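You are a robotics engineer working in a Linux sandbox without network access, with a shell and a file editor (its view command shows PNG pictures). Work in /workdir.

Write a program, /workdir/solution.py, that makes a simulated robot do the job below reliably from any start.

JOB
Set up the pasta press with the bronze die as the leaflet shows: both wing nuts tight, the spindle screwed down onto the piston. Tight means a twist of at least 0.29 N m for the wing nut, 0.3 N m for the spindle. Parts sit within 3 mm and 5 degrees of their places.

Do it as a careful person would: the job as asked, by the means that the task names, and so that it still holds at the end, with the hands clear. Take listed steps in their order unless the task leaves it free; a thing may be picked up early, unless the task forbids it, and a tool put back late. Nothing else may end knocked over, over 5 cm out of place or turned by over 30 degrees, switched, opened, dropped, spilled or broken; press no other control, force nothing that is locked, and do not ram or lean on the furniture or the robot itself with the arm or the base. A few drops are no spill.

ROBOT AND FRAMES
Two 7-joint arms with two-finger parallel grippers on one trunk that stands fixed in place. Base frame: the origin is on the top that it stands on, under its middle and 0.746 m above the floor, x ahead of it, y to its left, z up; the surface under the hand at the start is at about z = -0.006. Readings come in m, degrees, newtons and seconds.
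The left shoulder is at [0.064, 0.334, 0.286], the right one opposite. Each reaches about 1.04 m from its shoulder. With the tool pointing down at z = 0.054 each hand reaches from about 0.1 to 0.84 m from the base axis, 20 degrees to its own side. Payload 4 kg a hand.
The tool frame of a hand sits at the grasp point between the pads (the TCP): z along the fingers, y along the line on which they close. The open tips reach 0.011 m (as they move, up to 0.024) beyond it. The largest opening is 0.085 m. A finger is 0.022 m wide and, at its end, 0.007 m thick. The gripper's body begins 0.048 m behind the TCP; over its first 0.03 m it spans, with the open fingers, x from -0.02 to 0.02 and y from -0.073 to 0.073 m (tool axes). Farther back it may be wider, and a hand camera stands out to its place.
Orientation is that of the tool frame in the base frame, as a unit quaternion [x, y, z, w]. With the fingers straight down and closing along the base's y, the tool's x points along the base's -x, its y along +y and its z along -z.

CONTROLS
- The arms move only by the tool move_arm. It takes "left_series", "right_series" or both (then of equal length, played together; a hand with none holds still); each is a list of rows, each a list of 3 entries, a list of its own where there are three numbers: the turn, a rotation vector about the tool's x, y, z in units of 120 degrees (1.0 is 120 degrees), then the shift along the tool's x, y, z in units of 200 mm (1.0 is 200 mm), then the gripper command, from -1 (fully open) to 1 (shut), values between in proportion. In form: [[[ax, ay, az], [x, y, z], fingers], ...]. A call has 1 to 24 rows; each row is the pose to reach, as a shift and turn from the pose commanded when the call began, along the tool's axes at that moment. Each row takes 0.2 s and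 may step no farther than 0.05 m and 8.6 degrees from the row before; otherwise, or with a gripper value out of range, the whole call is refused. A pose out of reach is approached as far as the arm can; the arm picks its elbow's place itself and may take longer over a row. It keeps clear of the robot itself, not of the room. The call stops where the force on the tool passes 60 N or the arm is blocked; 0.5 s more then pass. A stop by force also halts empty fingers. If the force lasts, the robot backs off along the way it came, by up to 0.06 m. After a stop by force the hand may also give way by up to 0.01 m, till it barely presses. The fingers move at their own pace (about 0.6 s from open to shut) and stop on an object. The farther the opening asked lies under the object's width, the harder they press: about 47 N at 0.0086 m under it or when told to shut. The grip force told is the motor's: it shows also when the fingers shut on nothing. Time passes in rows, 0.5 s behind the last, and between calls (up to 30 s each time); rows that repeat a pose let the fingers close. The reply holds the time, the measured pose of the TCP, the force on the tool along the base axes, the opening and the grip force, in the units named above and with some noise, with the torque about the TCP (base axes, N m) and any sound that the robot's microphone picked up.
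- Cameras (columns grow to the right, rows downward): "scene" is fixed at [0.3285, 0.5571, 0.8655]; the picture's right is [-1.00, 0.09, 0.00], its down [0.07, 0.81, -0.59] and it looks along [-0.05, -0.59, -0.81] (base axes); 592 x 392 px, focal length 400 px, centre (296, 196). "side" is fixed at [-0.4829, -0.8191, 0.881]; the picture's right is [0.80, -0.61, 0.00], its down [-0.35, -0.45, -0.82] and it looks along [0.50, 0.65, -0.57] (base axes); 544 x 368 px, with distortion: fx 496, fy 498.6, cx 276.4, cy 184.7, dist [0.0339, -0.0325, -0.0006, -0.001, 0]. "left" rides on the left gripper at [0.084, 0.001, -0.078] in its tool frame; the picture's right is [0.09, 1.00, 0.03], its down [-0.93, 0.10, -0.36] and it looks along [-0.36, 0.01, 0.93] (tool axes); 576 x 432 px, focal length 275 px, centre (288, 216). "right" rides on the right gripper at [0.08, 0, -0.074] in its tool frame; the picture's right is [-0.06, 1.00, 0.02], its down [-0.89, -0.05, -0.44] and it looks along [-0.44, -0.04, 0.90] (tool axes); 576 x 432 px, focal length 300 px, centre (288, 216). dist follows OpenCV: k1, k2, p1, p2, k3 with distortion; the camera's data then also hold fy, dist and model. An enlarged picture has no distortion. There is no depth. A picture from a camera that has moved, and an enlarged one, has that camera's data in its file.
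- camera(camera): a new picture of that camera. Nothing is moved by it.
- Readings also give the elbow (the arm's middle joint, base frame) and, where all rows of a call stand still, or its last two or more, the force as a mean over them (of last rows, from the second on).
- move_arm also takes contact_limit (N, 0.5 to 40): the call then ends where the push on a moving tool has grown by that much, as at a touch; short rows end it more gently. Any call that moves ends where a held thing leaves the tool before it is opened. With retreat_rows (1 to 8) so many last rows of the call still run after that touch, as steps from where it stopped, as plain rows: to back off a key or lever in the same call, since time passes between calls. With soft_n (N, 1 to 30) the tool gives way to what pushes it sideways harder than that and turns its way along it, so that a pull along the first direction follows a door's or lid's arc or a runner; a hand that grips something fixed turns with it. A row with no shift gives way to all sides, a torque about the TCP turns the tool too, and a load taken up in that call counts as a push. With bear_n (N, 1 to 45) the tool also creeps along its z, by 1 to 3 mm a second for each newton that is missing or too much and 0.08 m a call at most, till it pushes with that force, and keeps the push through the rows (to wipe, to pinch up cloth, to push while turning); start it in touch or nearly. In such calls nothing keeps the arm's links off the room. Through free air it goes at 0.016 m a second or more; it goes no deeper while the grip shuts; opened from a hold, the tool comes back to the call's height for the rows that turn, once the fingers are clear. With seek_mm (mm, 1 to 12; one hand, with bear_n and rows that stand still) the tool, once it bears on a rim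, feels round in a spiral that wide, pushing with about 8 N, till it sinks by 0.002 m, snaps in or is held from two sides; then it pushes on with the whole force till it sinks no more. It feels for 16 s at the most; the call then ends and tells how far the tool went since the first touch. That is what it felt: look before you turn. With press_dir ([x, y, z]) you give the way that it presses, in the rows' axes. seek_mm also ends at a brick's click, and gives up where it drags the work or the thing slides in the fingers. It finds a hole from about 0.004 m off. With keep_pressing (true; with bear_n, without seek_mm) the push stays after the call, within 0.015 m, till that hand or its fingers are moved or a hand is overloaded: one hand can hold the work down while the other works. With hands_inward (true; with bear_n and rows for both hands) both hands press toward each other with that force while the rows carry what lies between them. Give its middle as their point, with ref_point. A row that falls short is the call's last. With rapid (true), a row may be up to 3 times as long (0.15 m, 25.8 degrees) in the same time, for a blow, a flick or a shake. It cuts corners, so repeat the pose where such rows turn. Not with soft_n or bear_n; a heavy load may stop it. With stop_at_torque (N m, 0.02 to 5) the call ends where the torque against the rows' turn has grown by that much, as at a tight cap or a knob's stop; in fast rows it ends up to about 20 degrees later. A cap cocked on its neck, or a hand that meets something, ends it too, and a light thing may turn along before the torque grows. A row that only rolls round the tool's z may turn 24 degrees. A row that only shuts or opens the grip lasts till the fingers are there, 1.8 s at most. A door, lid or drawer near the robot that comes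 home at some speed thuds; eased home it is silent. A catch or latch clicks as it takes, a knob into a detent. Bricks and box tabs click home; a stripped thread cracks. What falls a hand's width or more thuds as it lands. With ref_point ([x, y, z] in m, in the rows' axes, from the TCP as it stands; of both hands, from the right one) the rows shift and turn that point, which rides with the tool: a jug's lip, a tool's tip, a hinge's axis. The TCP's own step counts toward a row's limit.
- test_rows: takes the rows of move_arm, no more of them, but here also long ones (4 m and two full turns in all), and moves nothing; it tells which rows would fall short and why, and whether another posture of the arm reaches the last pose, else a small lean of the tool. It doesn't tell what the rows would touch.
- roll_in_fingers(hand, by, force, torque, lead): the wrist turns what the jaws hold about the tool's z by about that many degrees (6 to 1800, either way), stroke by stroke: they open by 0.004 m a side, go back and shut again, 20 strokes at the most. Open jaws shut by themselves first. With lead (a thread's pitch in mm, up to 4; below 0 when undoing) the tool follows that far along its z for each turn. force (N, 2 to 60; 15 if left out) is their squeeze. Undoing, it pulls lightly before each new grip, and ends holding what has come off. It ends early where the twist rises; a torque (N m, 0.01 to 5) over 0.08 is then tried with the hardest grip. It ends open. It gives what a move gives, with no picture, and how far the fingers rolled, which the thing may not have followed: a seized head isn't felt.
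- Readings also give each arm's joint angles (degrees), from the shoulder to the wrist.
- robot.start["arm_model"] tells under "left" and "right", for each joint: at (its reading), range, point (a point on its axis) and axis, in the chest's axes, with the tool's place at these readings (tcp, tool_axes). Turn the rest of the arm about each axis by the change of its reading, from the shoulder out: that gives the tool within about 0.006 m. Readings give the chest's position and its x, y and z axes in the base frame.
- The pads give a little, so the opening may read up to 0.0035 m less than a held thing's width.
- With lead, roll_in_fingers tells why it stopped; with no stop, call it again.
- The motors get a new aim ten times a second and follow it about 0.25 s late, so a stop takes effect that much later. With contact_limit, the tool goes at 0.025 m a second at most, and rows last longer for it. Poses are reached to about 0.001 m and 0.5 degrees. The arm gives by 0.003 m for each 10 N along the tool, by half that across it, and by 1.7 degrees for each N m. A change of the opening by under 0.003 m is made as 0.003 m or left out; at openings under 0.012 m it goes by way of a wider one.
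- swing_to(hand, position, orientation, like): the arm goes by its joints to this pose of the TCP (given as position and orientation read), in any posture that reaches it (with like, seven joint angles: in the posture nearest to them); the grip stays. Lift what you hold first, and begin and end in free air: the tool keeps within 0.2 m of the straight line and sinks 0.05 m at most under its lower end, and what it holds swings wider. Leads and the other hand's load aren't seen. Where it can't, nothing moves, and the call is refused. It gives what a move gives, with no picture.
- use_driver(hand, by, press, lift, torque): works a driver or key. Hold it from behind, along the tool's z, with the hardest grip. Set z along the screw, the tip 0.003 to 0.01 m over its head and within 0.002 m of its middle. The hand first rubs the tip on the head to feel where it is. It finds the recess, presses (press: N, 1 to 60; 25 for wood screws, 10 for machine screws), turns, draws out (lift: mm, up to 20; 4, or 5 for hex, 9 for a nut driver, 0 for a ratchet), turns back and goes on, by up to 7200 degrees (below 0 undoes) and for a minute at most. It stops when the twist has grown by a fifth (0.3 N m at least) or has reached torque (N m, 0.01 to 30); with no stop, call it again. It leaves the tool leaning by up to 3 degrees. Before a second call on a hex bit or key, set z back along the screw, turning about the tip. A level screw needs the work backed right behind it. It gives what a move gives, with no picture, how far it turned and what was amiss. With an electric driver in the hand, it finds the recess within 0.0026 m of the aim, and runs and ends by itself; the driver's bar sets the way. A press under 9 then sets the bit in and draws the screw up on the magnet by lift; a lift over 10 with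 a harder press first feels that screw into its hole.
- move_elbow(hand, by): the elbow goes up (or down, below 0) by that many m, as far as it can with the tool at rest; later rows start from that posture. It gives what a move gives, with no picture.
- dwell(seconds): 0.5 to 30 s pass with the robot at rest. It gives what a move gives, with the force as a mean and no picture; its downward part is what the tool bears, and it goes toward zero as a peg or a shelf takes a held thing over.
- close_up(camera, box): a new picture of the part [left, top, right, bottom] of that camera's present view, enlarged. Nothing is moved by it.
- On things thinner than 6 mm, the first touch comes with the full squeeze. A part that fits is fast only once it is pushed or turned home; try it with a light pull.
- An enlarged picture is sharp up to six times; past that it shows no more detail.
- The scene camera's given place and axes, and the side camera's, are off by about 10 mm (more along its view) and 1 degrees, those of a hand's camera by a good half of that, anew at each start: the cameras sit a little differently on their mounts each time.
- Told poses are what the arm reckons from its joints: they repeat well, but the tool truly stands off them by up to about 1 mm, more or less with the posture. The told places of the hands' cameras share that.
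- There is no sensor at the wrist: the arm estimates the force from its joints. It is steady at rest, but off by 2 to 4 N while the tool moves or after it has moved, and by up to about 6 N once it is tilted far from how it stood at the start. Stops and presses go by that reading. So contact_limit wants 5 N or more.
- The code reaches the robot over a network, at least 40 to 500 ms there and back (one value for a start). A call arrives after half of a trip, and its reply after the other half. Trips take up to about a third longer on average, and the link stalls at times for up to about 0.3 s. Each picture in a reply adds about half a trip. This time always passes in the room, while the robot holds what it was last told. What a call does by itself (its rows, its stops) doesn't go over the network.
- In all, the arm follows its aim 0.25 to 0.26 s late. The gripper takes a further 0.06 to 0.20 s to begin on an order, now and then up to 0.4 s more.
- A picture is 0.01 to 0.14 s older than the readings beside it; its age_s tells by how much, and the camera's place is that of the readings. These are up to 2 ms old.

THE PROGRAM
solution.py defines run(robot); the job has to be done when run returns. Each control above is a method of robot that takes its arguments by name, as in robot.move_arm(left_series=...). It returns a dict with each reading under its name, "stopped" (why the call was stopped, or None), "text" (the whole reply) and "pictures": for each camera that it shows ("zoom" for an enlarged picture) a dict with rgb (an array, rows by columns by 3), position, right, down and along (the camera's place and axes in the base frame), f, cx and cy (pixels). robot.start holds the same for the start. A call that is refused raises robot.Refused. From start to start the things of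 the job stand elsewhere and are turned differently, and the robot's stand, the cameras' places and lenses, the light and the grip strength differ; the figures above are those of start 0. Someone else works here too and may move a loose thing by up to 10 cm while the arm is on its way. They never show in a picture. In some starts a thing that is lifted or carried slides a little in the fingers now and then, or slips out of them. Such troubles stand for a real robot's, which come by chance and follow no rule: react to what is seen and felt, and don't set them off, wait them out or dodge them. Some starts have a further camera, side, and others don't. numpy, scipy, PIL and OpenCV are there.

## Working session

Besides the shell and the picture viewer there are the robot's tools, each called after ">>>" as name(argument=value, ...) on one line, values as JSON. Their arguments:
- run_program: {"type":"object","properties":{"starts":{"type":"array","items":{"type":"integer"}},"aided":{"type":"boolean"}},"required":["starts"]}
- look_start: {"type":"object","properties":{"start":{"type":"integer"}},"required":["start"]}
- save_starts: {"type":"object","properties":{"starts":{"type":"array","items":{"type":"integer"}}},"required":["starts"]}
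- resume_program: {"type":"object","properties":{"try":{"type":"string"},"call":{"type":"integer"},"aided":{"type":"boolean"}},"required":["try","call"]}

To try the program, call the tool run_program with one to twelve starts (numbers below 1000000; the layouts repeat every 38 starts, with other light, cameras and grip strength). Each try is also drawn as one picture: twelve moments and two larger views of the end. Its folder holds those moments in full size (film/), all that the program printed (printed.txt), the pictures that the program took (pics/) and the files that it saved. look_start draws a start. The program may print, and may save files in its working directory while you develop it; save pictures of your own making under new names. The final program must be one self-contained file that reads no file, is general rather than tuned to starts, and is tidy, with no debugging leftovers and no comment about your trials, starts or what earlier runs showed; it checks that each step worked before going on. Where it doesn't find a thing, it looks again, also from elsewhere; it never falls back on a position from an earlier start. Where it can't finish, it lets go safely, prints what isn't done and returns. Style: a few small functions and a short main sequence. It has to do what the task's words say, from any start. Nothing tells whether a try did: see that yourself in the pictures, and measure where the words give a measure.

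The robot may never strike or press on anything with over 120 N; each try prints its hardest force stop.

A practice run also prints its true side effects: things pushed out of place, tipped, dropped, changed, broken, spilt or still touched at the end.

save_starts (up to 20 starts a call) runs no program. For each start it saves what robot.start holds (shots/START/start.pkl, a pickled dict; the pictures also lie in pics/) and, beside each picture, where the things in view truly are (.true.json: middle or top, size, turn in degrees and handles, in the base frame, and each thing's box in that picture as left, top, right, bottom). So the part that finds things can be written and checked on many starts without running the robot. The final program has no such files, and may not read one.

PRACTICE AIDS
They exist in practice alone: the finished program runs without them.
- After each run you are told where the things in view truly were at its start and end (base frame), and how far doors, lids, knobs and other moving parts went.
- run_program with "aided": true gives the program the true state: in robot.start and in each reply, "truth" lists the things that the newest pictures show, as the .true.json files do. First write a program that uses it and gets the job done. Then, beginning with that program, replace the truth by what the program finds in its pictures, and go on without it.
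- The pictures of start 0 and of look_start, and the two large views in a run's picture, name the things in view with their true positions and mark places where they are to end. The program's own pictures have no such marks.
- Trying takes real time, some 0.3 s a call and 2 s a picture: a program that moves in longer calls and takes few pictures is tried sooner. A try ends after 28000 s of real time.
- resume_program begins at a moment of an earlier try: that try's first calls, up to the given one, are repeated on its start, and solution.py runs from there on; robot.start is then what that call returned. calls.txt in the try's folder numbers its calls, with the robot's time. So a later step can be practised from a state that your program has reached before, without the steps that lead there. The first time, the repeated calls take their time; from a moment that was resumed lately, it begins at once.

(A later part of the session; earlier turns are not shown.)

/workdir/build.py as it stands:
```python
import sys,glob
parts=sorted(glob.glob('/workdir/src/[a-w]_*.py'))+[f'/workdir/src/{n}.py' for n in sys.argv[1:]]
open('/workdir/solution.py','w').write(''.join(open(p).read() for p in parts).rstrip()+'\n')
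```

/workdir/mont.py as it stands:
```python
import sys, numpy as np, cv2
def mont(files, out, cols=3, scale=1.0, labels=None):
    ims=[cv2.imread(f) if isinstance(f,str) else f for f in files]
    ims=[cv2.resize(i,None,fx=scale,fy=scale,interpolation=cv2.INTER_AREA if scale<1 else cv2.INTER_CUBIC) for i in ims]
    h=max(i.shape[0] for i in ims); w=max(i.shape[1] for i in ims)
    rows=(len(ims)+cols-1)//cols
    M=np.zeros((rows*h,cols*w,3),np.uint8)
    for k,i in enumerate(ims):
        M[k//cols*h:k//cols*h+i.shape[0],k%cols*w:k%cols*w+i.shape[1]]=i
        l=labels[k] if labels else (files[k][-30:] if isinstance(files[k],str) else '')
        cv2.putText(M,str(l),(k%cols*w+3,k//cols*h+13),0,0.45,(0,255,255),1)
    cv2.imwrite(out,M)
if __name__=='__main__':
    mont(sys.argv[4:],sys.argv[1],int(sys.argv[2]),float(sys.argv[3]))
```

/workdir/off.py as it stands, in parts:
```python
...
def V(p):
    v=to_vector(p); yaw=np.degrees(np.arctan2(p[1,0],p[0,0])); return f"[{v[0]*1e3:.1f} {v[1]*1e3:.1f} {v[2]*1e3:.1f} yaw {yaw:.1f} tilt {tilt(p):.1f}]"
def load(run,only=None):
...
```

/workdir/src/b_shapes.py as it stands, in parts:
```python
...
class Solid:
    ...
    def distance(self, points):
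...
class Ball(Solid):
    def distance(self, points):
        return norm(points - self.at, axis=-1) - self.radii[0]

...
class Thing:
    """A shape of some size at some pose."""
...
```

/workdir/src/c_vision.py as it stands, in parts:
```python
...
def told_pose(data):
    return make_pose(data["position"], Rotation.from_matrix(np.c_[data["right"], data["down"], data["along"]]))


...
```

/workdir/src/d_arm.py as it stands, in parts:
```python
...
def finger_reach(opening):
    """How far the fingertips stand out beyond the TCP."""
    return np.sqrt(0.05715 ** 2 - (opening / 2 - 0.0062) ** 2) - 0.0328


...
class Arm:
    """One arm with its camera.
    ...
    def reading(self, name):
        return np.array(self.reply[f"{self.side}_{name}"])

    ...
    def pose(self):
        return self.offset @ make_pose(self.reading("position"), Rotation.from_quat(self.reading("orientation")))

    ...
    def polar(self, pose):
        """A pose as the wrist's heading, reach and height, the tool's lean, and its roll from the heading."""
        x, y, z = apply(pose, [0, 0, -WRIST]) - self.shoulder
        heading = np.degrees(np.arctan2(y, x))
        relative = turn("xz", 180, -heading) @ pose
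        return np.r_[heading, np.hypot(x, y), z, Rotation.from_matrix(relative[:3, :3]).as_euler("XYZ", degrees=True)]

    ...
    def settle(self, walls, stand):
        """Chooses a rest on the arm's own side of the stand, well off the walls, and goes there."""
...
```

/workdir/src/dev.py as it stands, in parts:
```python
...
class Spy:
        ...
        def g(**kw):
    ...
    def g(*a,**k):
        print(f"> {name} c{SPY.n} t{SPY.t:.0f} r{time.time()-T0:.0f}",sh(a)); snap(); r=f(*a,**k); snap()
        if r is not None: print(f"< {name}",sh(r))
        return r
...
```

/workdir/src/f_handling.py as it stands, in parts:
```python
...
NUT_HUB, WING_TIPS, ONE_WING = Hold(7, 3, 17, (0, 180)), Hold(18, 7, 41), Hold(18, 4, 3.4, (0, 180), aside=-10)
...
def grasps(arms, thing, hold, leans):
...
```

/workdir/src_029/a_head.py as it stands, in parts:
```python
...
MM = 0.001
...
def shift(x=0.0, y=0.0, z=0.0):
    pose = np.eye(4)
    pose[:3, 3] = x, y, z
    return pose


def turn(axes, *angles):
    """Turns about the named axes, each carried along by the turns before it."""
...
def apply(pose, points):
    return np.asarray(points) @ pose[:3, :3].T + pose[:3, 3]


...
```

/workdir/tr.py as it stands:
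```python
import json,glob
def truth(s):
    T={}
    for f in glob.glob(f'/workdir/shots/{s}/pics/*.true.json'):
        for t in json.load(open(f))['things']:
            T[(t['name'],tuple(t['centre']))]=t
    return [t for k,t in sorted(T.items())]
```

```bash
cd /workdir && python3 - <<'E'
from off import *
S=pickle.load(open('shots/50/start.pkl','rb')); d=S['pictures']['left']; T=truth(50); z=[t for t in T if t['name']=='parts block'][0]['foot_top_z'][0]
C=told_pose(d); im=d['rgb'].astype(float).mean(axis=2)
import re
for l in open(glob.glob('runs/*start50/printed.txt')[-1]):
    if m:=re.match(r'\s+fit#5 stand p.*q=([\d.]+) \[(.*?) yaw (.*?) tilt',l): st=shift(*np.array(m[2].split(),float)/1e3)@turn('z',float(m[3]))
print(V(st),z)
for row in (110,150,190,230,260):
    c=500+np.argmin(np.diff(im[row,500:])); r=C[:3,:3]@[(c+1-d['cx'])/d['f'],(row-d['cy'])/d['f'],1]; p=C[:3,3]+r*(z-C[2,3])/r[2]
    print(row,c,p,apply(inv(st@turn('z',-90)),p))
E
```

```text
[286.4 -198.2 -7.8 yaw 90.9 tilt 0.0] -0.008
110 569 [ 0.4095  0.4879 -0.008 ] [ 0.1339  0.6841 -0.0002]
150 559 [ 0.4768  0.4904 -0.008 ] [ 0.2012  0.6855 -0.0002]
190 549 [ 0.551   0.4931 -0.008 ] [ 0.2754  0.6871 -0.0002]
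230 539 [ 0.6334  0.4961 -0.008 ] [ 0.3578  0.6888 -0.0002]
260 531 [ 0.7012  0.4975 -0.008 ] [ 0.4257  0.6891 -0.0002]
```

```bash
cd /workdir && cat > t_elbow.py <<'E'
from off import *
import os
R=[]
for d in sorted(glob.glob('runs/06[78]*')):
    L=pickle.load(open(f'{d}/log.pkl','rb'))
    S=list(L['snap'].values())[0]; st=Thing(*S['fixed'][0]); W=Thing('walls',st.pose@turn('z',-90))
    robot=types.SimpleNamespace(start=L['start']); arms={s:Arm(robot,s) for s in('left','right')}
    Arm.swing=lambda *a:None
    for a in arms.values(): a.settle(W,st)
    for n,p in enumerate(L['pics']):
        if n<4: continue
        a=arms[p['side']]; a.reply=p['reply']; e=a.reading('elbow')
        h,r,z,lx,ly,roll=a.polar(a.pose); slant=np.degrees(np.arctan2(r,z))
        v=apply(inv(turn('zy',h,slant)),e-a.shoulder); sw=np.degrees(np.arctan2(-v[1],-v[0]))
        R.append((a.sign,sw,roll,h-a.polar(a.rest)[0],lx,ly,r,W.distance(e),n,int(d.split('start')[1])))
    del L
np.save('/tmp/elb.npy',R)
E
python3 t_elbow.py; python3 - <<'E'
import numpy as np
np.set_printoptions(suppress=True,precision=2,linewidth=200)
R=np.load('/tmp/elb.npy')
for s in(1,-1):
    A=R[R[:,0]==s]
    for cols in([2],[2,3],[2,3,4]):
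        c=np.linalg.lstsq(A[:,cols],A[:,1],rcond=None)[0]; res=A[:,1]-A[:,cols]@c; print(s,len(A),c,res.std().round(1),np.percentile(res,[0,1,99,100]))
A=R[R[:,0]==1]; print(A[np.argsort(A[:,7])[:12]]); print(A[np.argsort(A[:,1])[:12]])
E
```

```text
1 676 [-0.08] 20.5 [-77.79 -34.67  54.    61.28]
1 676 [-0.08  0.03] 20.6 [-76.22 -33.84  56.01  63.89]
1 676 [-0.08  0.03  0.35] 20.4 [-55.45 -33.9   58.18  66.86]
-1 1056 [-0.17] 23.1 [-71.53 -54.6   58.81  70.23]
-1 1056 [-0.11  0.18] 22.2 [-92.24 -69.13  53.96  65.03]
-1 1056 [-0.1   0.19  0.33] 21.9 [-89.08 -68.78  53.78  57.28]
[[  1.    17.04  53.74 -41.36  -0.11   0.01   0.19   0.07  25.   135.  ]
 [  1.   -45.37 129.48 -26.21 -22.8  -20.1    0.42   0.09  68.   126.  ]
 [  1.     1.93  51.59 -78.28  -0.07  -0.22   0.29   0.11  25.   164.  ]
 [  1.   -38.1  134.79 -21.28 -20.6  -22.12   0.47   0.11  56.   126.  ]
 [  1.    -3.48 -28.17 -47.47   4.62   8.87   0.29   0.13  73.   126.  ]
 [  1.    -3.48 -28.17 -47.47   4.62   8.87   0.29   0.13  74.   126.  ]
 [  1.    -3.48 -28.17 -47.47   4.62   8.87   0.29   0.13  69.   126.  ]
 [  1.    -3.48 -28.17 -47.47   4.62   8.87   0.29   0.13  70.   126.  ]
 [  1.    -3.48 -28.17 -47.47   4.62   8.87   0.29   0.13  75.   126.  ]
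 [  1.    -3.48 -28.17 -47.47   4.62   8.87   0.29   0.13  72.   126.  ]
 [  1.    -3.48 -28.17 -47.47   4.62   8.87   0.29   0.13  71.   126.  ]
 [  1.   -18.28 107.67 -32.06   0.12  -0.19   0.38   0.14 101.   126.  ]]
[[   1.    -85.88   97.86  -74.42  -57.38  -12.82    0.48    0.2   148.    155.  ]
 [   1.    -82.44   98.01  -75.86  -54.1   -11.89    0.48    0.2   147.    155.  ]
 [   1.    -72.53   98.33  -81.59  -54.43  -11.28    0.47    0.22  141.    101.  ]
 [   1.    -72.37   98.16  -81.57  -54.36  -10.87    0.47    0.22  142.    101.  ]
 [   1.    -58.63  111.48  -85.47  -27.76  -11.93    0.57    0.3   140.    155.  ]
 [   1.    -57.19  141.91  -54.08  -18.04  -24.29    0.53    0.3   126.    155.  ]
 [   1.    -45.37  129.48  -26.21  -22.8   -20.1     0.42    0.09   68.    126.  ]
 [   1.    -43.53  107.16  -62.73   -0.07    0.22    0.62    0.41  164.    126.  ]
 [   1.    -43.06  152.82  -43.85  -13.34  -27.16    0.52    0.31   45.    155.  ]
 [   1.    -42.03  106.57 -108.08    9.45    2.85    0.23    0.39   60.    101.  ]
 [   1.    -41.07  100.87  -68.81    9.83    2.39    0.55    0.36  198.    126.  ]
 [   1.    -40.2   151.79  -41.46   -9.5   -17.83    0.46    0.26   43.    160.  ]]
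```

```bash
cd /workdir; python3 build.py && python3 - <<'E'
import ast,re,collections
s=open('solution.py').read(); t=ast.parse(s)
defs=set()
for n in ast.walk(t):
    if isinstance(n,(ast.FunctionDef,ast.ClassDef)): defs.add(n.name)
    if isinstance(n,ast.Name) and isinstance(n.ctx,ast.Store): defs.add(n.id)
    if isinstance(n,ast.Attribute) and isinstance(n.ctx,ast.Store): defs.add(n.attr)
    if isinstance(n,ast.alias): defs.add(n.asname or n.name)
    if isinstance(n,ast.arg): defs.add(n.arg)
used={n.id for n in ast.walk(t) if isinstance(n,ast.Name) and isinstance(n.ctx,ast.Load)}|{n.attr for n in ast.walk(t) if isinstance(n,ast.Attribute) and isinstance(n.ctx,ast.Load)}
print('unused:',defs-used); print(len(s.splitlines()),'lines; longest',max(map(len,s.splitlines())))
print([l for l in s.splitlines() if re.search(r'print\(|open\(|truth|pickle|sleep',l)])
E
python3 -c "import solution"; md5sum solution.py
```

```text
unused: {'__post_init__', '__init__', '_'}
1529 lines; longest 130
['            print("Trouble:", trouble)', '    print("Not done: " + "; ".join(step[0] for step in steps) if steps else "The press is set up.")']
182ba3ec8474c1aaca1fb7f536ed94ef  solution.py
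```

>>> run_program(starts=[28,29,30,31,32])

```text
start 28: the program ran to its end; ended at 1906 s after 1053 calls; force stops 0; side effects: none; picture: runs/069_start28/film.png
truly, at the start (base frame, m): bronze die middle [0.401, -0.133, -0.003], turned 172.0 degrees; loaded barrel middle [0.432, 0.263, 0.028], turned -46.0 degrees; piston middle [0.433, 0.016, 0.008], turned 123.0 degrees; yoke middle [0.227, -0.23, 0.005], turned -96.0 degrees; wing nut middle [0.41, -0.277, 0.035], turned 136.0 degrees; wing nut middle [0.393, -0.347, 0.035], turned -102.0 degrees; spindle middle [0.132, -0.017, 0.001], turned 25.0 degrees; flour bag middle [0.684, -0.469, 0.094], turned -107.0 degrees; parts block middle [0.411, -0.287, 0.011], turned -94.0 degrees; leaflet middle [0.596, -0.042, 0.116], turned -85.0 degrees; flour bag middle [0.679, -0.611, 0.094], turned -87.0 degrees; steel ribbon die middle [0.421, 0.137, -0.003], turned -40.0 degrees
truly, at the end (base frame, m): bronze die middle [0.308, -0.068, 0.048], turned -158.0 degrees; loaded barrel middle [0.309, -0.068, 0.083], turned -92.0 degrees; piston middle [0.309, -0.068, 0.115], turned 109.0 degrees; yoke middle [0.308, -0.067, 0.136], turned -88.0 degrees; wing nut middle [0.374, -0.124, 0.002], turned -151.0 degrees; wing nut middle [0.306, -0.012, 0.144], turned 123.0 degrees; spindle middle [0.132, -0.017, 0.001], turned 25.0 degrees; flour bag middle [0.684, -0.469, 0.094], turned -107.0 degrees; parts block middle [0.411, -0.287, 0.011], turned -94.0 degrees; flour bag middle [0.679, -0.611, 0.094], turned -87.0 degrees
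Trouble: the right arm stopped: stopped in row 17 (right hand): the held thing left the tool; the commanded pose is now the measured one
Trouble: the wing nut is no longer where it was
Trouble: the wing nut cannot be gripped
Trouble: the wing nut cannot be gripped
Trouble: the wing nut is no longer where it was
Trouble: the wing nut cannot be gripped
Trouble: the wing nut is no longer where it was
Trouble: the wing nut is no longer where it was
Trouble: the wing nut cannot be gripped
Not done: start the second wing nut; tighten the second wing nut; tighten the first wing nut; start the spindle; tighten the spindle

start 29: the program ran to its end; ended at 2139 s after 1025 calls; force stops 0; side effects: none; picture: runs/069_start29/film.png
truly, at the start (base frame, m): bronze die middle [0.409, 0.231, 0.005], turned -86.0 degrees; loaded barrel middle [0.108, 0.05, 0.036], turned 4.0 degrees; piston middle [0.375, 0.388, 0.016], turned -169.0 degrees; yoke middle [0.376, 0.025, 0.013], turned -64.0 degrees; wing nut middle [0.349, -0.193, 0.044], turned -75.0 degrees; wing nut middle [0.336, -0.258, 0.044], turned -35.0 degrees; spindle middle [0.203, -0.213, 0.008], turned 5.0 degrees; parts block middle [0.37, -0.18, 0.019], turned -102.0 degrees; leaflet middle [0.575, 0.096, 0.12], turned -94.0 degrees; steel ribbon die middle [0.339, 0.198, 0.005], turned -77.0 degrees; flour bag middle [0.557, -0.393, 0.098], turned -94.0 degrees
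truly, at the end (base frame, m): bronze die middle [0.249, 0.055, 0.057], turned -116.0 degrees; loaded barrel middle [0.249, 0.055, 0.094], turned 4.0 degrees; piston middle [0.249, 0.055, 0.127], turned 131.0 degrees; yoke middle [0.249, 0.056, 0.148], turned -95.0 degrees; wing nut middle [0.254, 0.113, 0.157], turned 7.0 degrees; wing nut middle [0.244, -0.001, 0.157], turned -78.0 degrees; spindle middle [0.249, 0.056, 0.192], turned -55.0 degrees; flour bag middle [0.557, -0.393, 0.098], turned -94.0 degrees; flour bag middle [0.542, -0.559, 0.098], turned -137.0 degrees; parts block middle [0.37, -0.18, 0.019], turned -102.0 degrees
The press is set up.

start 30: the program ran to its end; ended at 1585 s after 889 calls; force stops 0; side effects: none; picture: runs/069_start30/film.png
truly, at the start (base frame, m): bronze die middle [0.186, 0.053, 0.005], turned -77.0 degrees; loaded barrel middle [0.348, 0.358, 0.034], turned 59.0 degrees; piston middle [0.343, 0.106, 0.016], turned 47.0 degrees; yoke middle [0.237, -0.292, 0.013], turned -128.0 degrees; wing nut middle [0.354, -0.126, 0.041], turned -36.0 degrees; wing nut middle [0.335, -0.167, 0.041], turned -25.0 degrees; spindle middle [0.109, -0.096, 0.009], turned 80.0 degrees; leaflet middle [0.558, 0.052, 0.128], turned -92.0 degrees; parts block middle [0.355, -0.104, 0.018], turned -87.0 degrees; steel ribbon die middle [0.364, 0.23, 0.005], turned -103.0 degrees; flour bag middle [0.622, -0.346, 0.105]
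truly, at the end (base frame, m): bronze die middle [0.267, 0.061, 0.053], turned 148.0 degrees; loaded barrel middle [0.267, 0.061, 0.087], turned -1.0 degrees; piston middle [0.267, 0.061, 0.117], turned 17.0 degrees; yoke middle [0.267, 0.062, 0.137], turned -93.0 degrees; wing nut middle [0.269, 0.114, 0.145], turned -37.0 degrees; wing nut middle [0.264, 0.009, 0.145], turned -105.0 degrees; spindle middle [0.267, 0.062, 0.178], turned -87.0 degrees; flour bag middle [0.622, -0.346, 0.105]; flour bag middle [0.611, -0.522, 0.105]
The press is set up.

start 31: the program ran to its end; ended at 1549 s after 824 calls; force stops 0; side effects: none; picture: runs/069_start31/film.png
truly, at the start (base frame, m): bronze die middle [0.134, 0.082, 0.0], turned 153.0 degrees; loaded barrel middle [0.445, 0.147, 0.032], turned 167.0 degrees; piston middle [0.347, 0.372, 0.011], turned 72.0 degrees; yoke middle [0.407, 0.008, 0.008], turned -104.0 degrees; wing nut middle [0.407, -0.232, 0.039], turned -171.0 degrees; wing nut middle [0.402, -0.27, 0.039], turned -130.0 degrees; spindle middle [0.275, -0.104, 0.004], turned 119.0 degrees; parts block middle [0.409, -0.204, 0.014], turned -96.0 degrees; leaflet middle [0.621, 0.082, 0.132], turned -89.0 degrees; flour bag middle [0.69, -0.338, 0.096]; steel ribbon die middle [0.452, 0.262, 0.0], turned -114.0 degrees
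truly, at the end (base frame, m): bronze die middle [0.327, 0.082, 0.052], turned 123.0 degrees; loaded barrel middle [0.327, 0.082, 0.088], turned 151.0 degrees; piston middle [0.327, 0.082, 0.121], turned 12.0 degrees; yoke middle [0.328, 0.082, 0.142], turned -91.0 degrees; wing nut middle [0.329, 0.139, 0.15], turned -90.0 degrees; wing nut middle [0.326, 0.026, 0.15], turned 0.0 degrees; spindle middle [0.328, 0.082, 0.185], turned -44.0 degrees; parts block middle [0.409, -0.204, 0.014], turned -96.0 degrees; flour bag middle [0.69, -0.338, 0.096]; flour bag middle [0.678, -0.52, 0.096]
The press is set up.

start 32: the program ran to its end; ended at 1738 s after 1006 calls; force stops 0; side effects: none; picture: runs/069_start32/film.png
truly, at the start (base frame, m): bronze die middle [0.445, 0.279, -0.002], turned 176.0 degrees; loaded barrel middle [0.416, 0.003, 0.03], turned 28.0 degrees; piston middle [0.281, 0.29, 0.01], turned 95.0 degrees; yoke middle [0.209, -0.269, 0.007], turned -12.0 degrees; wing nut middle [0.394, -0.302, 0.038], turned -34.0 degrees; wing nut middle [0.417, -0.375, 0.038], turned -17.0 degrees; spindle middle [0.353, -0.129, 0.006], turned 64.0 degrees; leaflet middle [0.598, -0.122, 0.126], turned -95.0 degrees; steel ribbon die middle [0.4, 0.153, -0.002], turned -141.0 degrees; parts block middle [0.374, -0.311, 0.013], turned -68.0 degrees
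truly, at the end (base frame, m): bronze die middle [0.284, -0.045, 0.051], turned 132.0 degrees; loaded barrel middle [0.284, -0.044, 0.088], turned -2.0 degrees; piston middle [0.284, -0.044, 0.12], turned 83.0 degrees; yoke middle [0.284, -0.045, 0.142], turned -96.0 degrees; wing nut middle [0.29, 0.013, 0.151], turned -170.0 degrees; wing nut middle [0.277, -0.102, 0.151], turned 138.0 degrees; spindle middle [0.284, -0.045, 0.186], turned -165.0 degrees; flour bag middle [0.566, -0.516, 0.088]; flour bag middle [0.619, -0.636, 0.088]; parts block middle [0.373, -0.311, 0.013], turned -68.0 degrees
Trouble: the right arm stopped: stopped in row 5 (right hand): the held thing left the tool; the commanded pose is now the measured one
The press is set up.
```

```bash
cd /workdir; ls runs/069_start28/pics | grep png | wc -l; ls runs/069_start28/pics | grep png | tail -150 | tr '\n' ' '; grep -n "left the tool\|stopped" runs/069_start28/calls.txt | head
```

```text
235
293_left.png 303_zoom.png 309_zoom.png 320_zoom.png 322_zoom.png 326_zoom.png 334_zoom.png 339_zoom.png 340_zoom.png 341_zoom.png 342_zoom.png 346_zoom.png 350_zoom.png 351_zoom.png 352_zoom.png 354_zoom.png 355_zoom.png 356_zoom.png 362_zoom.png 364_zoom.png 368_zoom.png 373_zoom.png 375_zoom.png 376_right.png 390_zoom.png 395_zoom.png 400_zoom.png 405_zoom.png 454_zoom.png 459_zoom.png 481_zoom.png 486_zoom.png 503_zoom.png 508_zoom.png 525_zoom.png 528_zoom.png 532_zoom.png 537_zoom.png 539_zoom.png 550_zoom.png 564_zoom.png 568_zoom.png 577_right.png 581_right.png 586_right.png 590_right.png 598_left.png 602_left.png 606_left.png 611_left.png 619_zoom.png 623_zoom.png 624_zoom.png 625_zoom.png 626_zoom.png 627_zoom.png 628_zoom.png 629_zoom.png 630_zoom.png 631_zoom.png 632_zoom.png 633_zoom.png 634_zoom.png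 636_zoom.png 641_zoom.png 645_zoom.png 661_zoom.png 665_zoom.png 666_zoom.png 681_zoom.png 685_zoom.png 686_zoom.png 687_zoom.png 688_zoom.png 689_zoom.png 703_zoom.png 705_zoom.png 710_zoom.png 715_zoom.png 717_zoom.png 727_zoom.png 740_zoom.png 744_zoom.png 754_right.png 760_right.png 764_right.png 768_right.png 776_left.png 780_left.png 784_left.png 788_left.png 797_zoom.png 801_zoom.png 802_zoom.png 804_zoom.png 805_zoom.png 806_zoom.png 820_zoom.png 824_zoom.png 825_zoom.png 826_zoom.png 827_zoom.png 845_zoom.png 847_zoom.png 851_zoom.png 857_zoom.png 859_zoom.png 868_zoom.png 882_zoom.png 888_zoom.png 898_right.png 902_right.png 906_right.png 910_right.png 919_left.png 923_left.png 929_left.png 933_left.png 943_zoom.png 947_zoom.png 948_zoom.png 949_zoom.png 950_zoom.png 951_zoom.png 952_zoom.png 953_zoom.png 954_zoom.png 955_zoom.png 956_zoom.png 957_zoom.png 958_zoom.png 959_zoom.png 960_zoom.png 964_zoom.png 968_zoom.png 969_zoom.png 970_zoom.png 971_zoom.png 972_zoom.png 973_zoom.png 974_zoom.png 975_zoom.png 976_zoom.png 977_zoom.png 978_zoom.png 979_zoom.png 980_zoom.png 981_zoom.png 986_zoom.png 990_zoom.png 
```

View /workdir/runs/069_start28/film.png

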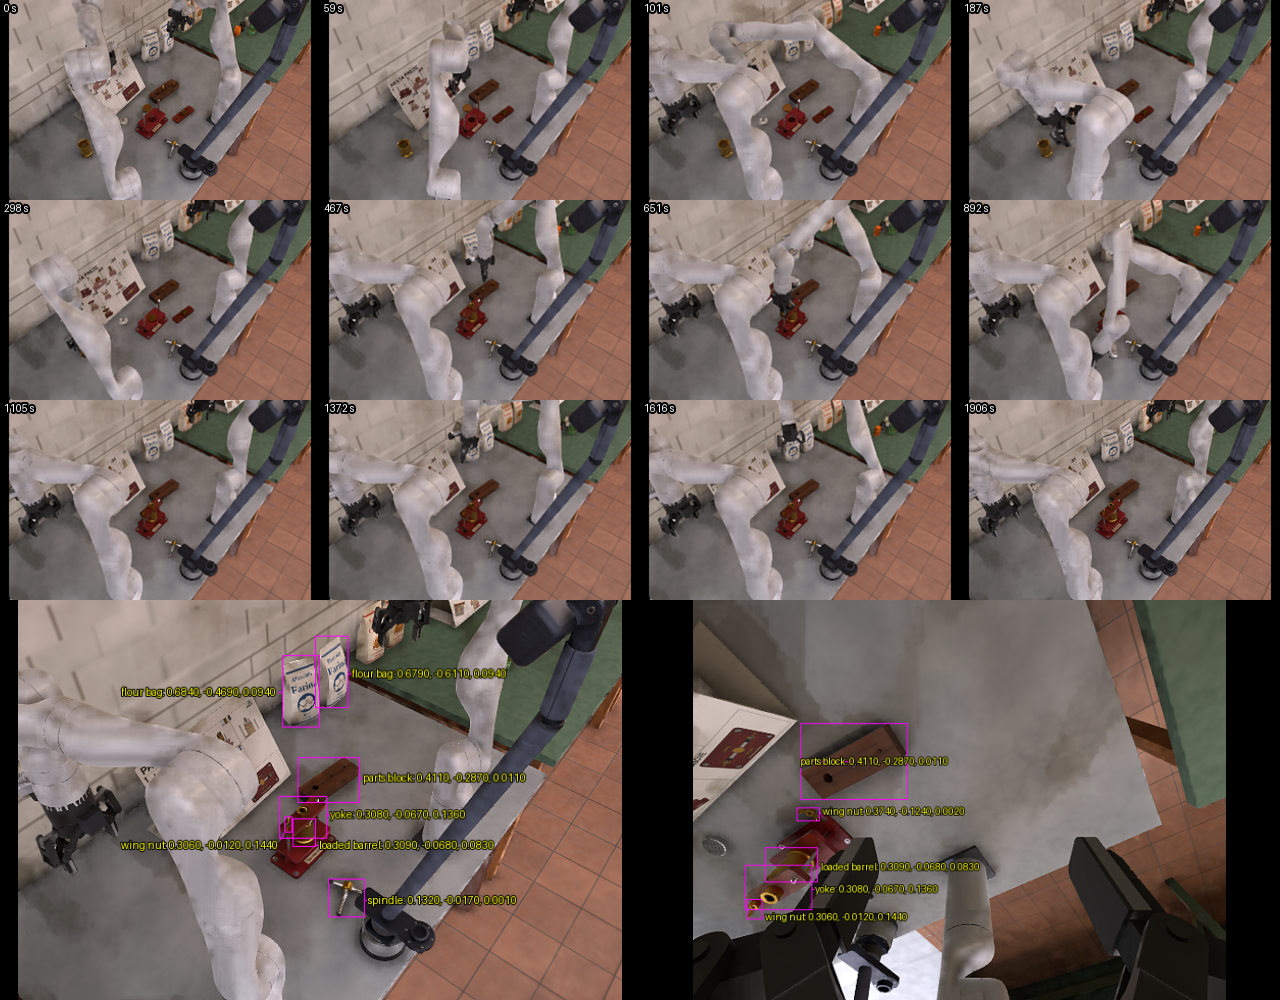

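```bash
cd /workdir && P=runs/069_start28/pics; python3 mont.py v/a.png 4 0.62 $P/{525,528,532,537,539,550,564,568,619,623,641,645,661,665,666,681,685,703,705,710}_zoom.png; python3 mont.py v/b.png 4 0.62 $P/{715,717,727,740,744,797,801,820,824,845,847,851,857,859,868,882}_zoom.png; sed -n 520,570p runs/069_start28/calls.txt | tr '\n' ';'
```

```text
520 943.7 s move_arm;521 945.1 s swing_to;522 945.5 s test_rows;523 946.0 s test_rows;524 951.5 s move_arm;525 953.5 s move_arm;526 953.8 s camera;527 954.3 s test_rows;528 954.6 s test_rows;529 956.8 s move_arm;530 957.1 s camera;531 957.5 s test_rows;532 957.9 s test_rows;533 960.7 s move_arm;534 961.7 s move_arm;535 962.0 s camera;536 962.6 s test_rows;537 962.9 s test_rows;538 965.4 s move_arm;539 965.6 s camera;540 966.3 s test_rows;541 971.7 s move_arm;542 972.7 s swing_to;543 973.0 s test_rows;544 973.4 s test_rows;545 979.0 s move_arm;546 980.5 s move_arm;547 980.9 s camera;548 981.3 s test_rows;549 981.7 s test_rows;550 984.0 s move_arm;551 984.3 s camera;552 984.9 s test_rows;553 985.2 s test_rows;554 988.0 s move_arm;555 988.3 s camera;556 988.9 s test_rows;557 989.3 s test_rows;558 991.7 s move_arm;559 992.0 s camera;560 995.3 s test_rows;561 1000.7 s move_arm;562 1002.9 s swing_to;563 1003.2 s test_rows;564 1003.7 s test_rows;565 1009.4 s move_arm;566 1011.2 s move_arm;567 1011.5 s close_up;568 1012.0 s test_rows;569 1012.4 s test_rows;570 1017.4 s move_arm;
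```

View /workdir/v/a.png

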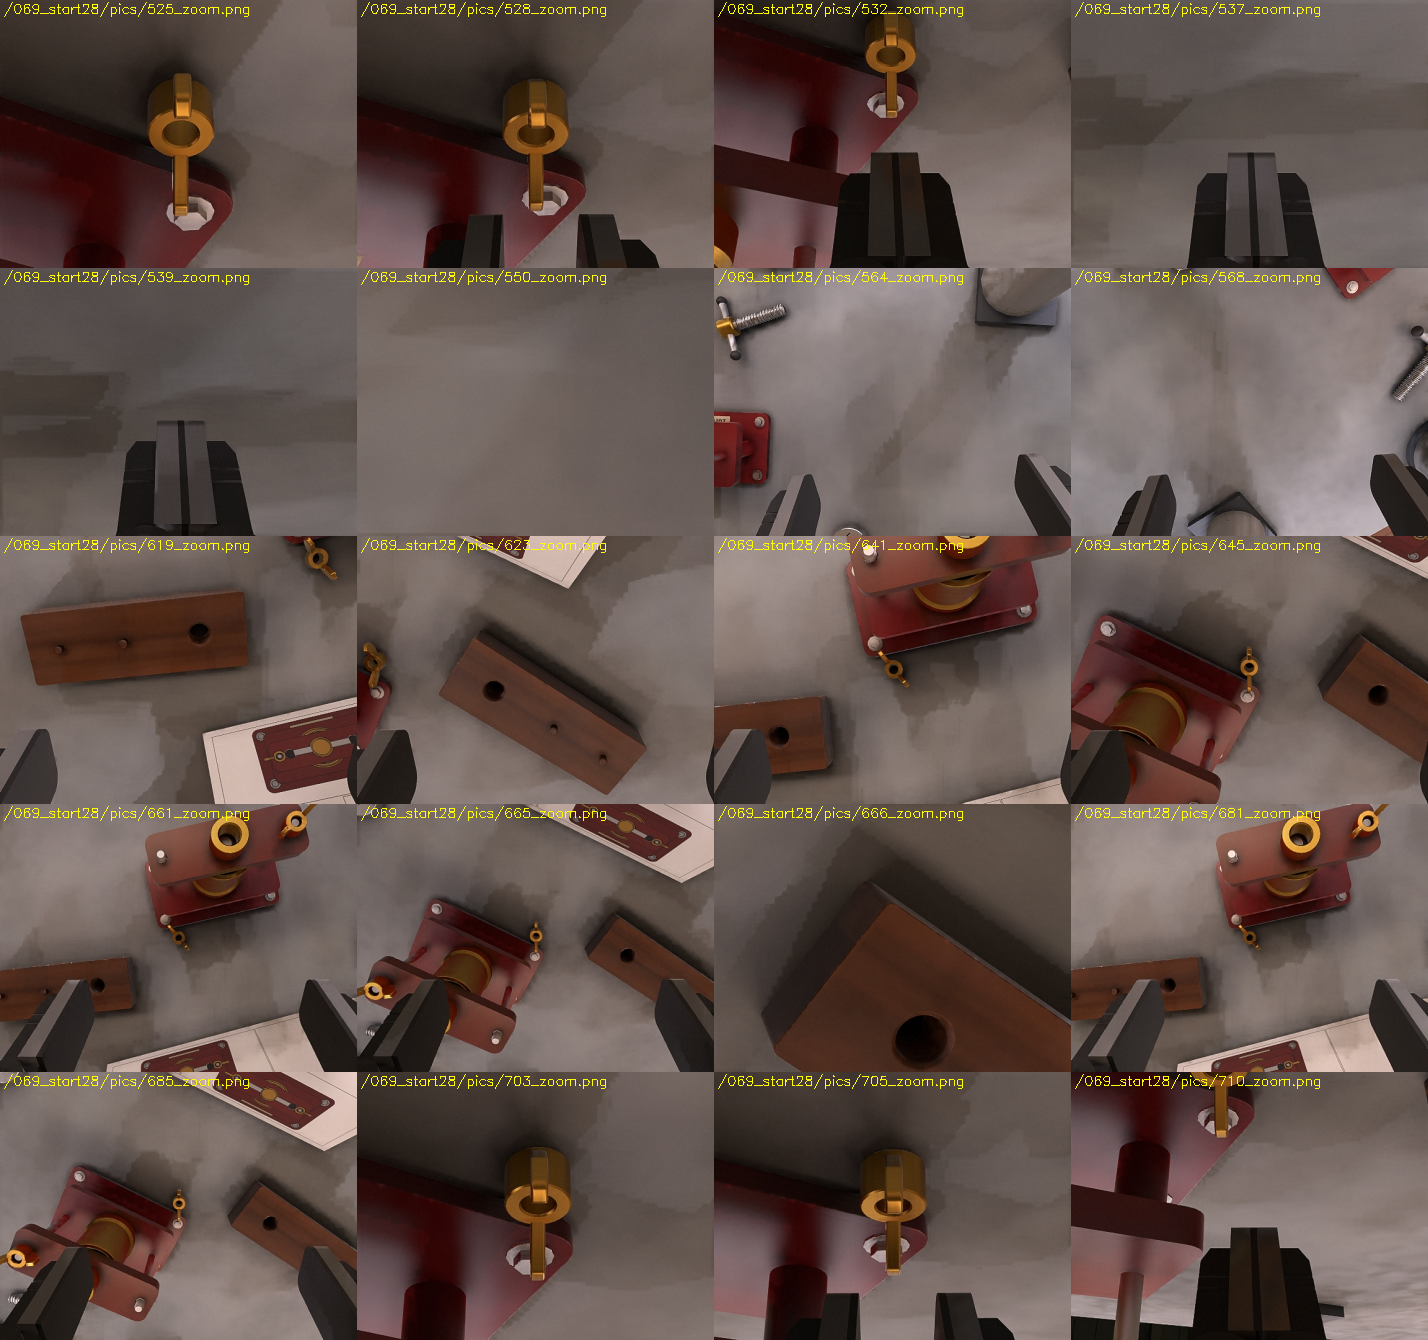

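```bash
cd /workdir && P=runs/069_start28/pics; cat $P/528_zoom.json; echo; ls $P | head -8; python3 mont.py v/a.png 4 0.62 $P/{454,459,481,486,503,508}_zoom.png; python3 - <<'E'
from off import *
import json
P='runs/069_start28/pics/'
for n in (525,528,532,703,705,710):
    d=json.load(open(P+f'{n}_zoom.json')); print(n,V(told_pose(d)),d['along'])
th=Thing('wing nut')
def pad_overlap(th,g):
    tip=finger_reach(g.width); X,Z=np.meshgrid(np.arange(-10.75,11,.5)*MM,tip-np.arange(.25,38,.5)*MM)
    pts=np.dstack([X,0*X,Z]).reshape(-1,3); return (th.distance(apply(g.pose,pts))<0).sum()/4
for lean in range(-55,56,5):
    print(lean,[pad_overlap(th,g) for g in grasps([None],th,ONE_WING,[lean])])
E
```

```text
{"position": [0.4714, -0.0595, 0.0957], "right": [0.4573, -0.8892, -0.0122], "down": [-0.5317, -0.2844, 0.7978], "along": [-0.7128, -0.3584, -0.6029], "f": 928.6, "cx": 249.0, "cy": 274.6, "age_s": 0.036}
000_left.json
000_left.png
000_right.json
000_right.png
000_scene.json
000_scene.png
000_side.json
000_side.png
525 [489.0 -48.9 141.2 yaw -62.3 tilt 127.1] [-0.7091, -0.3641, -0.6038]
528 [471.4 -59.5 95.7 yaw -62.8 tilt 127.1] [-0.7128, -0.3584, -0.6029]
532 [469.4 -65.2 108.5 yaw -62.8 tilt 127.1] [-0.713, -0.3584, -0.6027]
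703 [504.7 -44.2 114.9 yaw -62.1 tilt 116.6] [-0.7937, -0.4118, -0.4478]
705 [481.1 -59.3 74.8 yaw -62.6 tilt 116.6] [-0.7974, -0.4052, -0.4473]
710 [466.3 -77.6 90.1 yaw -62.6 tilt 116.5] [-0.7977, -0.4052, -0.4467]
-55 [np.float64(0.0), np.float64(0.0)]
-50 [np.float64(0.0), np.float64(0.0)]
-45 [np.float64(0.0), np.float64(0.0)]
-40 [np.float64(0.0), np.float64(0.0)]
-35 [np.float64(0.0), np.float64(0.0)]
-30 [np.float64(0.0), np.float64(0.0)]
-25 [np.float64(4.25), np.float64(4.25)]
-20 [np.float64(14.25), np.float64(14.25)]
-15 [np.float64(26.75), np.float64(26.75)]
-10 [np.float64(40.0), np.float64(40.0)]
-5 [np.float64(53.75), np.float64(53.75)]
0 [np.float64(68.75), np.float64(68.75)]
5 [np.float64(82.0), np.float64(82.0)]
10 [np.float64(95.25), np.float64(95.25)]
15 []
20 []
25 []
30 []
35 []
40 []
45 []
50 []
55 []
```

View /workdir/v/a.png

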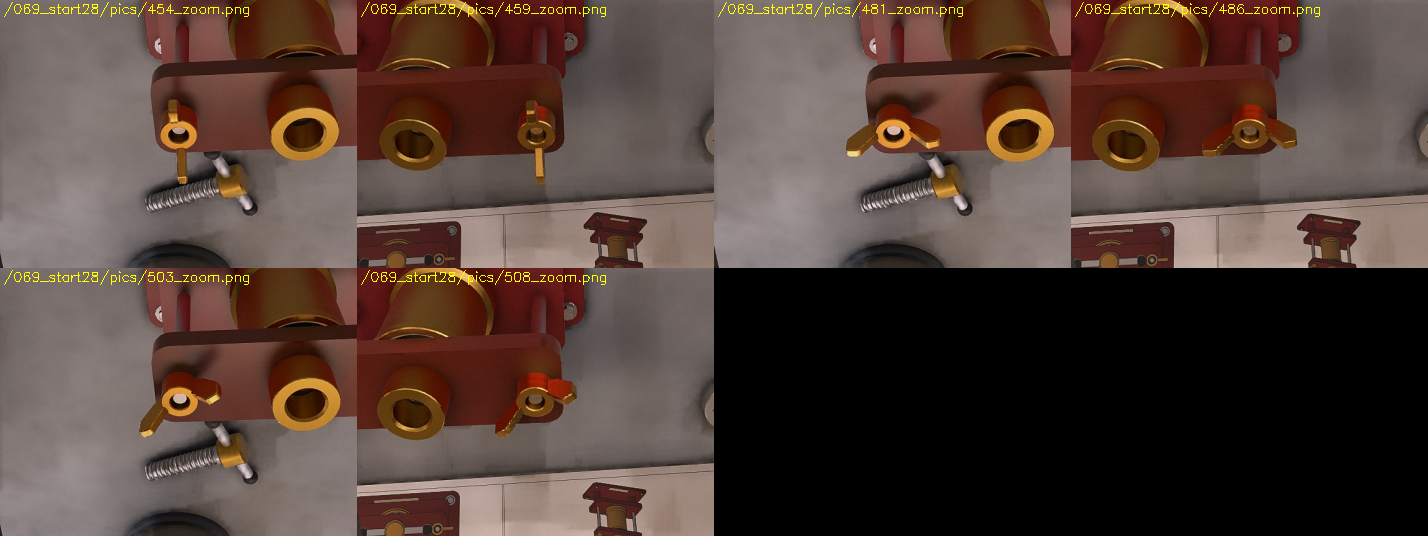

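```bash
cd /workdir; P=runs/069_start28/pics; python3 mont.py v/a.png 4 0.55 $P/{320,322,326,334,339,346,350,362}_zoom.png; cat t_why.py; cat src/x_wing.py; grep -h "w[0-3]\.[0-9] g" runs/053*/printed.txt | sed 's/.* w\([0-9.]*\) g\([0-9.]*\).*/\1:\2/' | sort | uniq | tr '\n' ' '
```

```text
from pl import *
import pl, collections
_take=take
def take2(b,name,goals):
    if name[:2] not in WANT:
        t=b.named(name)[0]; b.loose.remove(t); t.pose=goals[0]; b.built.append(t); raise Skip
    try: return _take(b,name,goals)
    except Trouble:
        for t in b.named(name):
            ob=b.obstacles(t); c=collections.Counter()
            for h in holds(b,t):
                for g in grasps(b.arms,t,h,ANY_LEAN):
                    p=t.pose@g.pose
                    if not g.arm.reaches(p): c['reach']+=1
                    elif g.merit(t.pose,ob,g.opening): c['ok']+=1
                    else:
                        d,n=min((gap(hand_shape(g.opening).at(p),[o]),o.name) for o in ob); c[n if d<.004 else 'way']+=1
            LOGS.append(f"\n    WHY {t.name} {V(t.pose)} rel{apply(inv(b.table.pose),t.middle()).round(2)} {dict(c)}\n")
        raise
class Skip(Exception): pass
src=open('pl.py').read(); src=src[src.index('def one'):src.index("if __name__")].replace('take(b','take2(b').replace('        except Trouble as e','        except Skip: continue\n        except Trouble as e').replace('global B\n','global B,WANT\n').replace('seed,s=a; B=b=make(s)','seed,s,WANT=a; pl.B=b=make(s)')
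exec(src)
if __name__=='__main__':
    for r in Pool(2).imap(one,[(int(a.split('/')[0]),int(a.split('/')[1]),a.split('/')[2]) for a in sys.argv[1:]]): print(r,flush=True)


_holds=holds
def holds(bench,thing):
    h=_holds(bench,thing)
    return h[::-1] if h[-1] is ONE_WING and len(bench.built)==4 else h
0.0:27.7 0.0:28.0 3.5:44.3 3.5:44.4 3.5:44.6 3.5:45.0 3.6:0.1 3.6:58.1 3.6:58.2 3.6:58.3 3.7:38.6 3.7:38.7 3.7:38.9 3.9:32.9 3.9:33.0 3.9:33.1 3.9:33.3 
```

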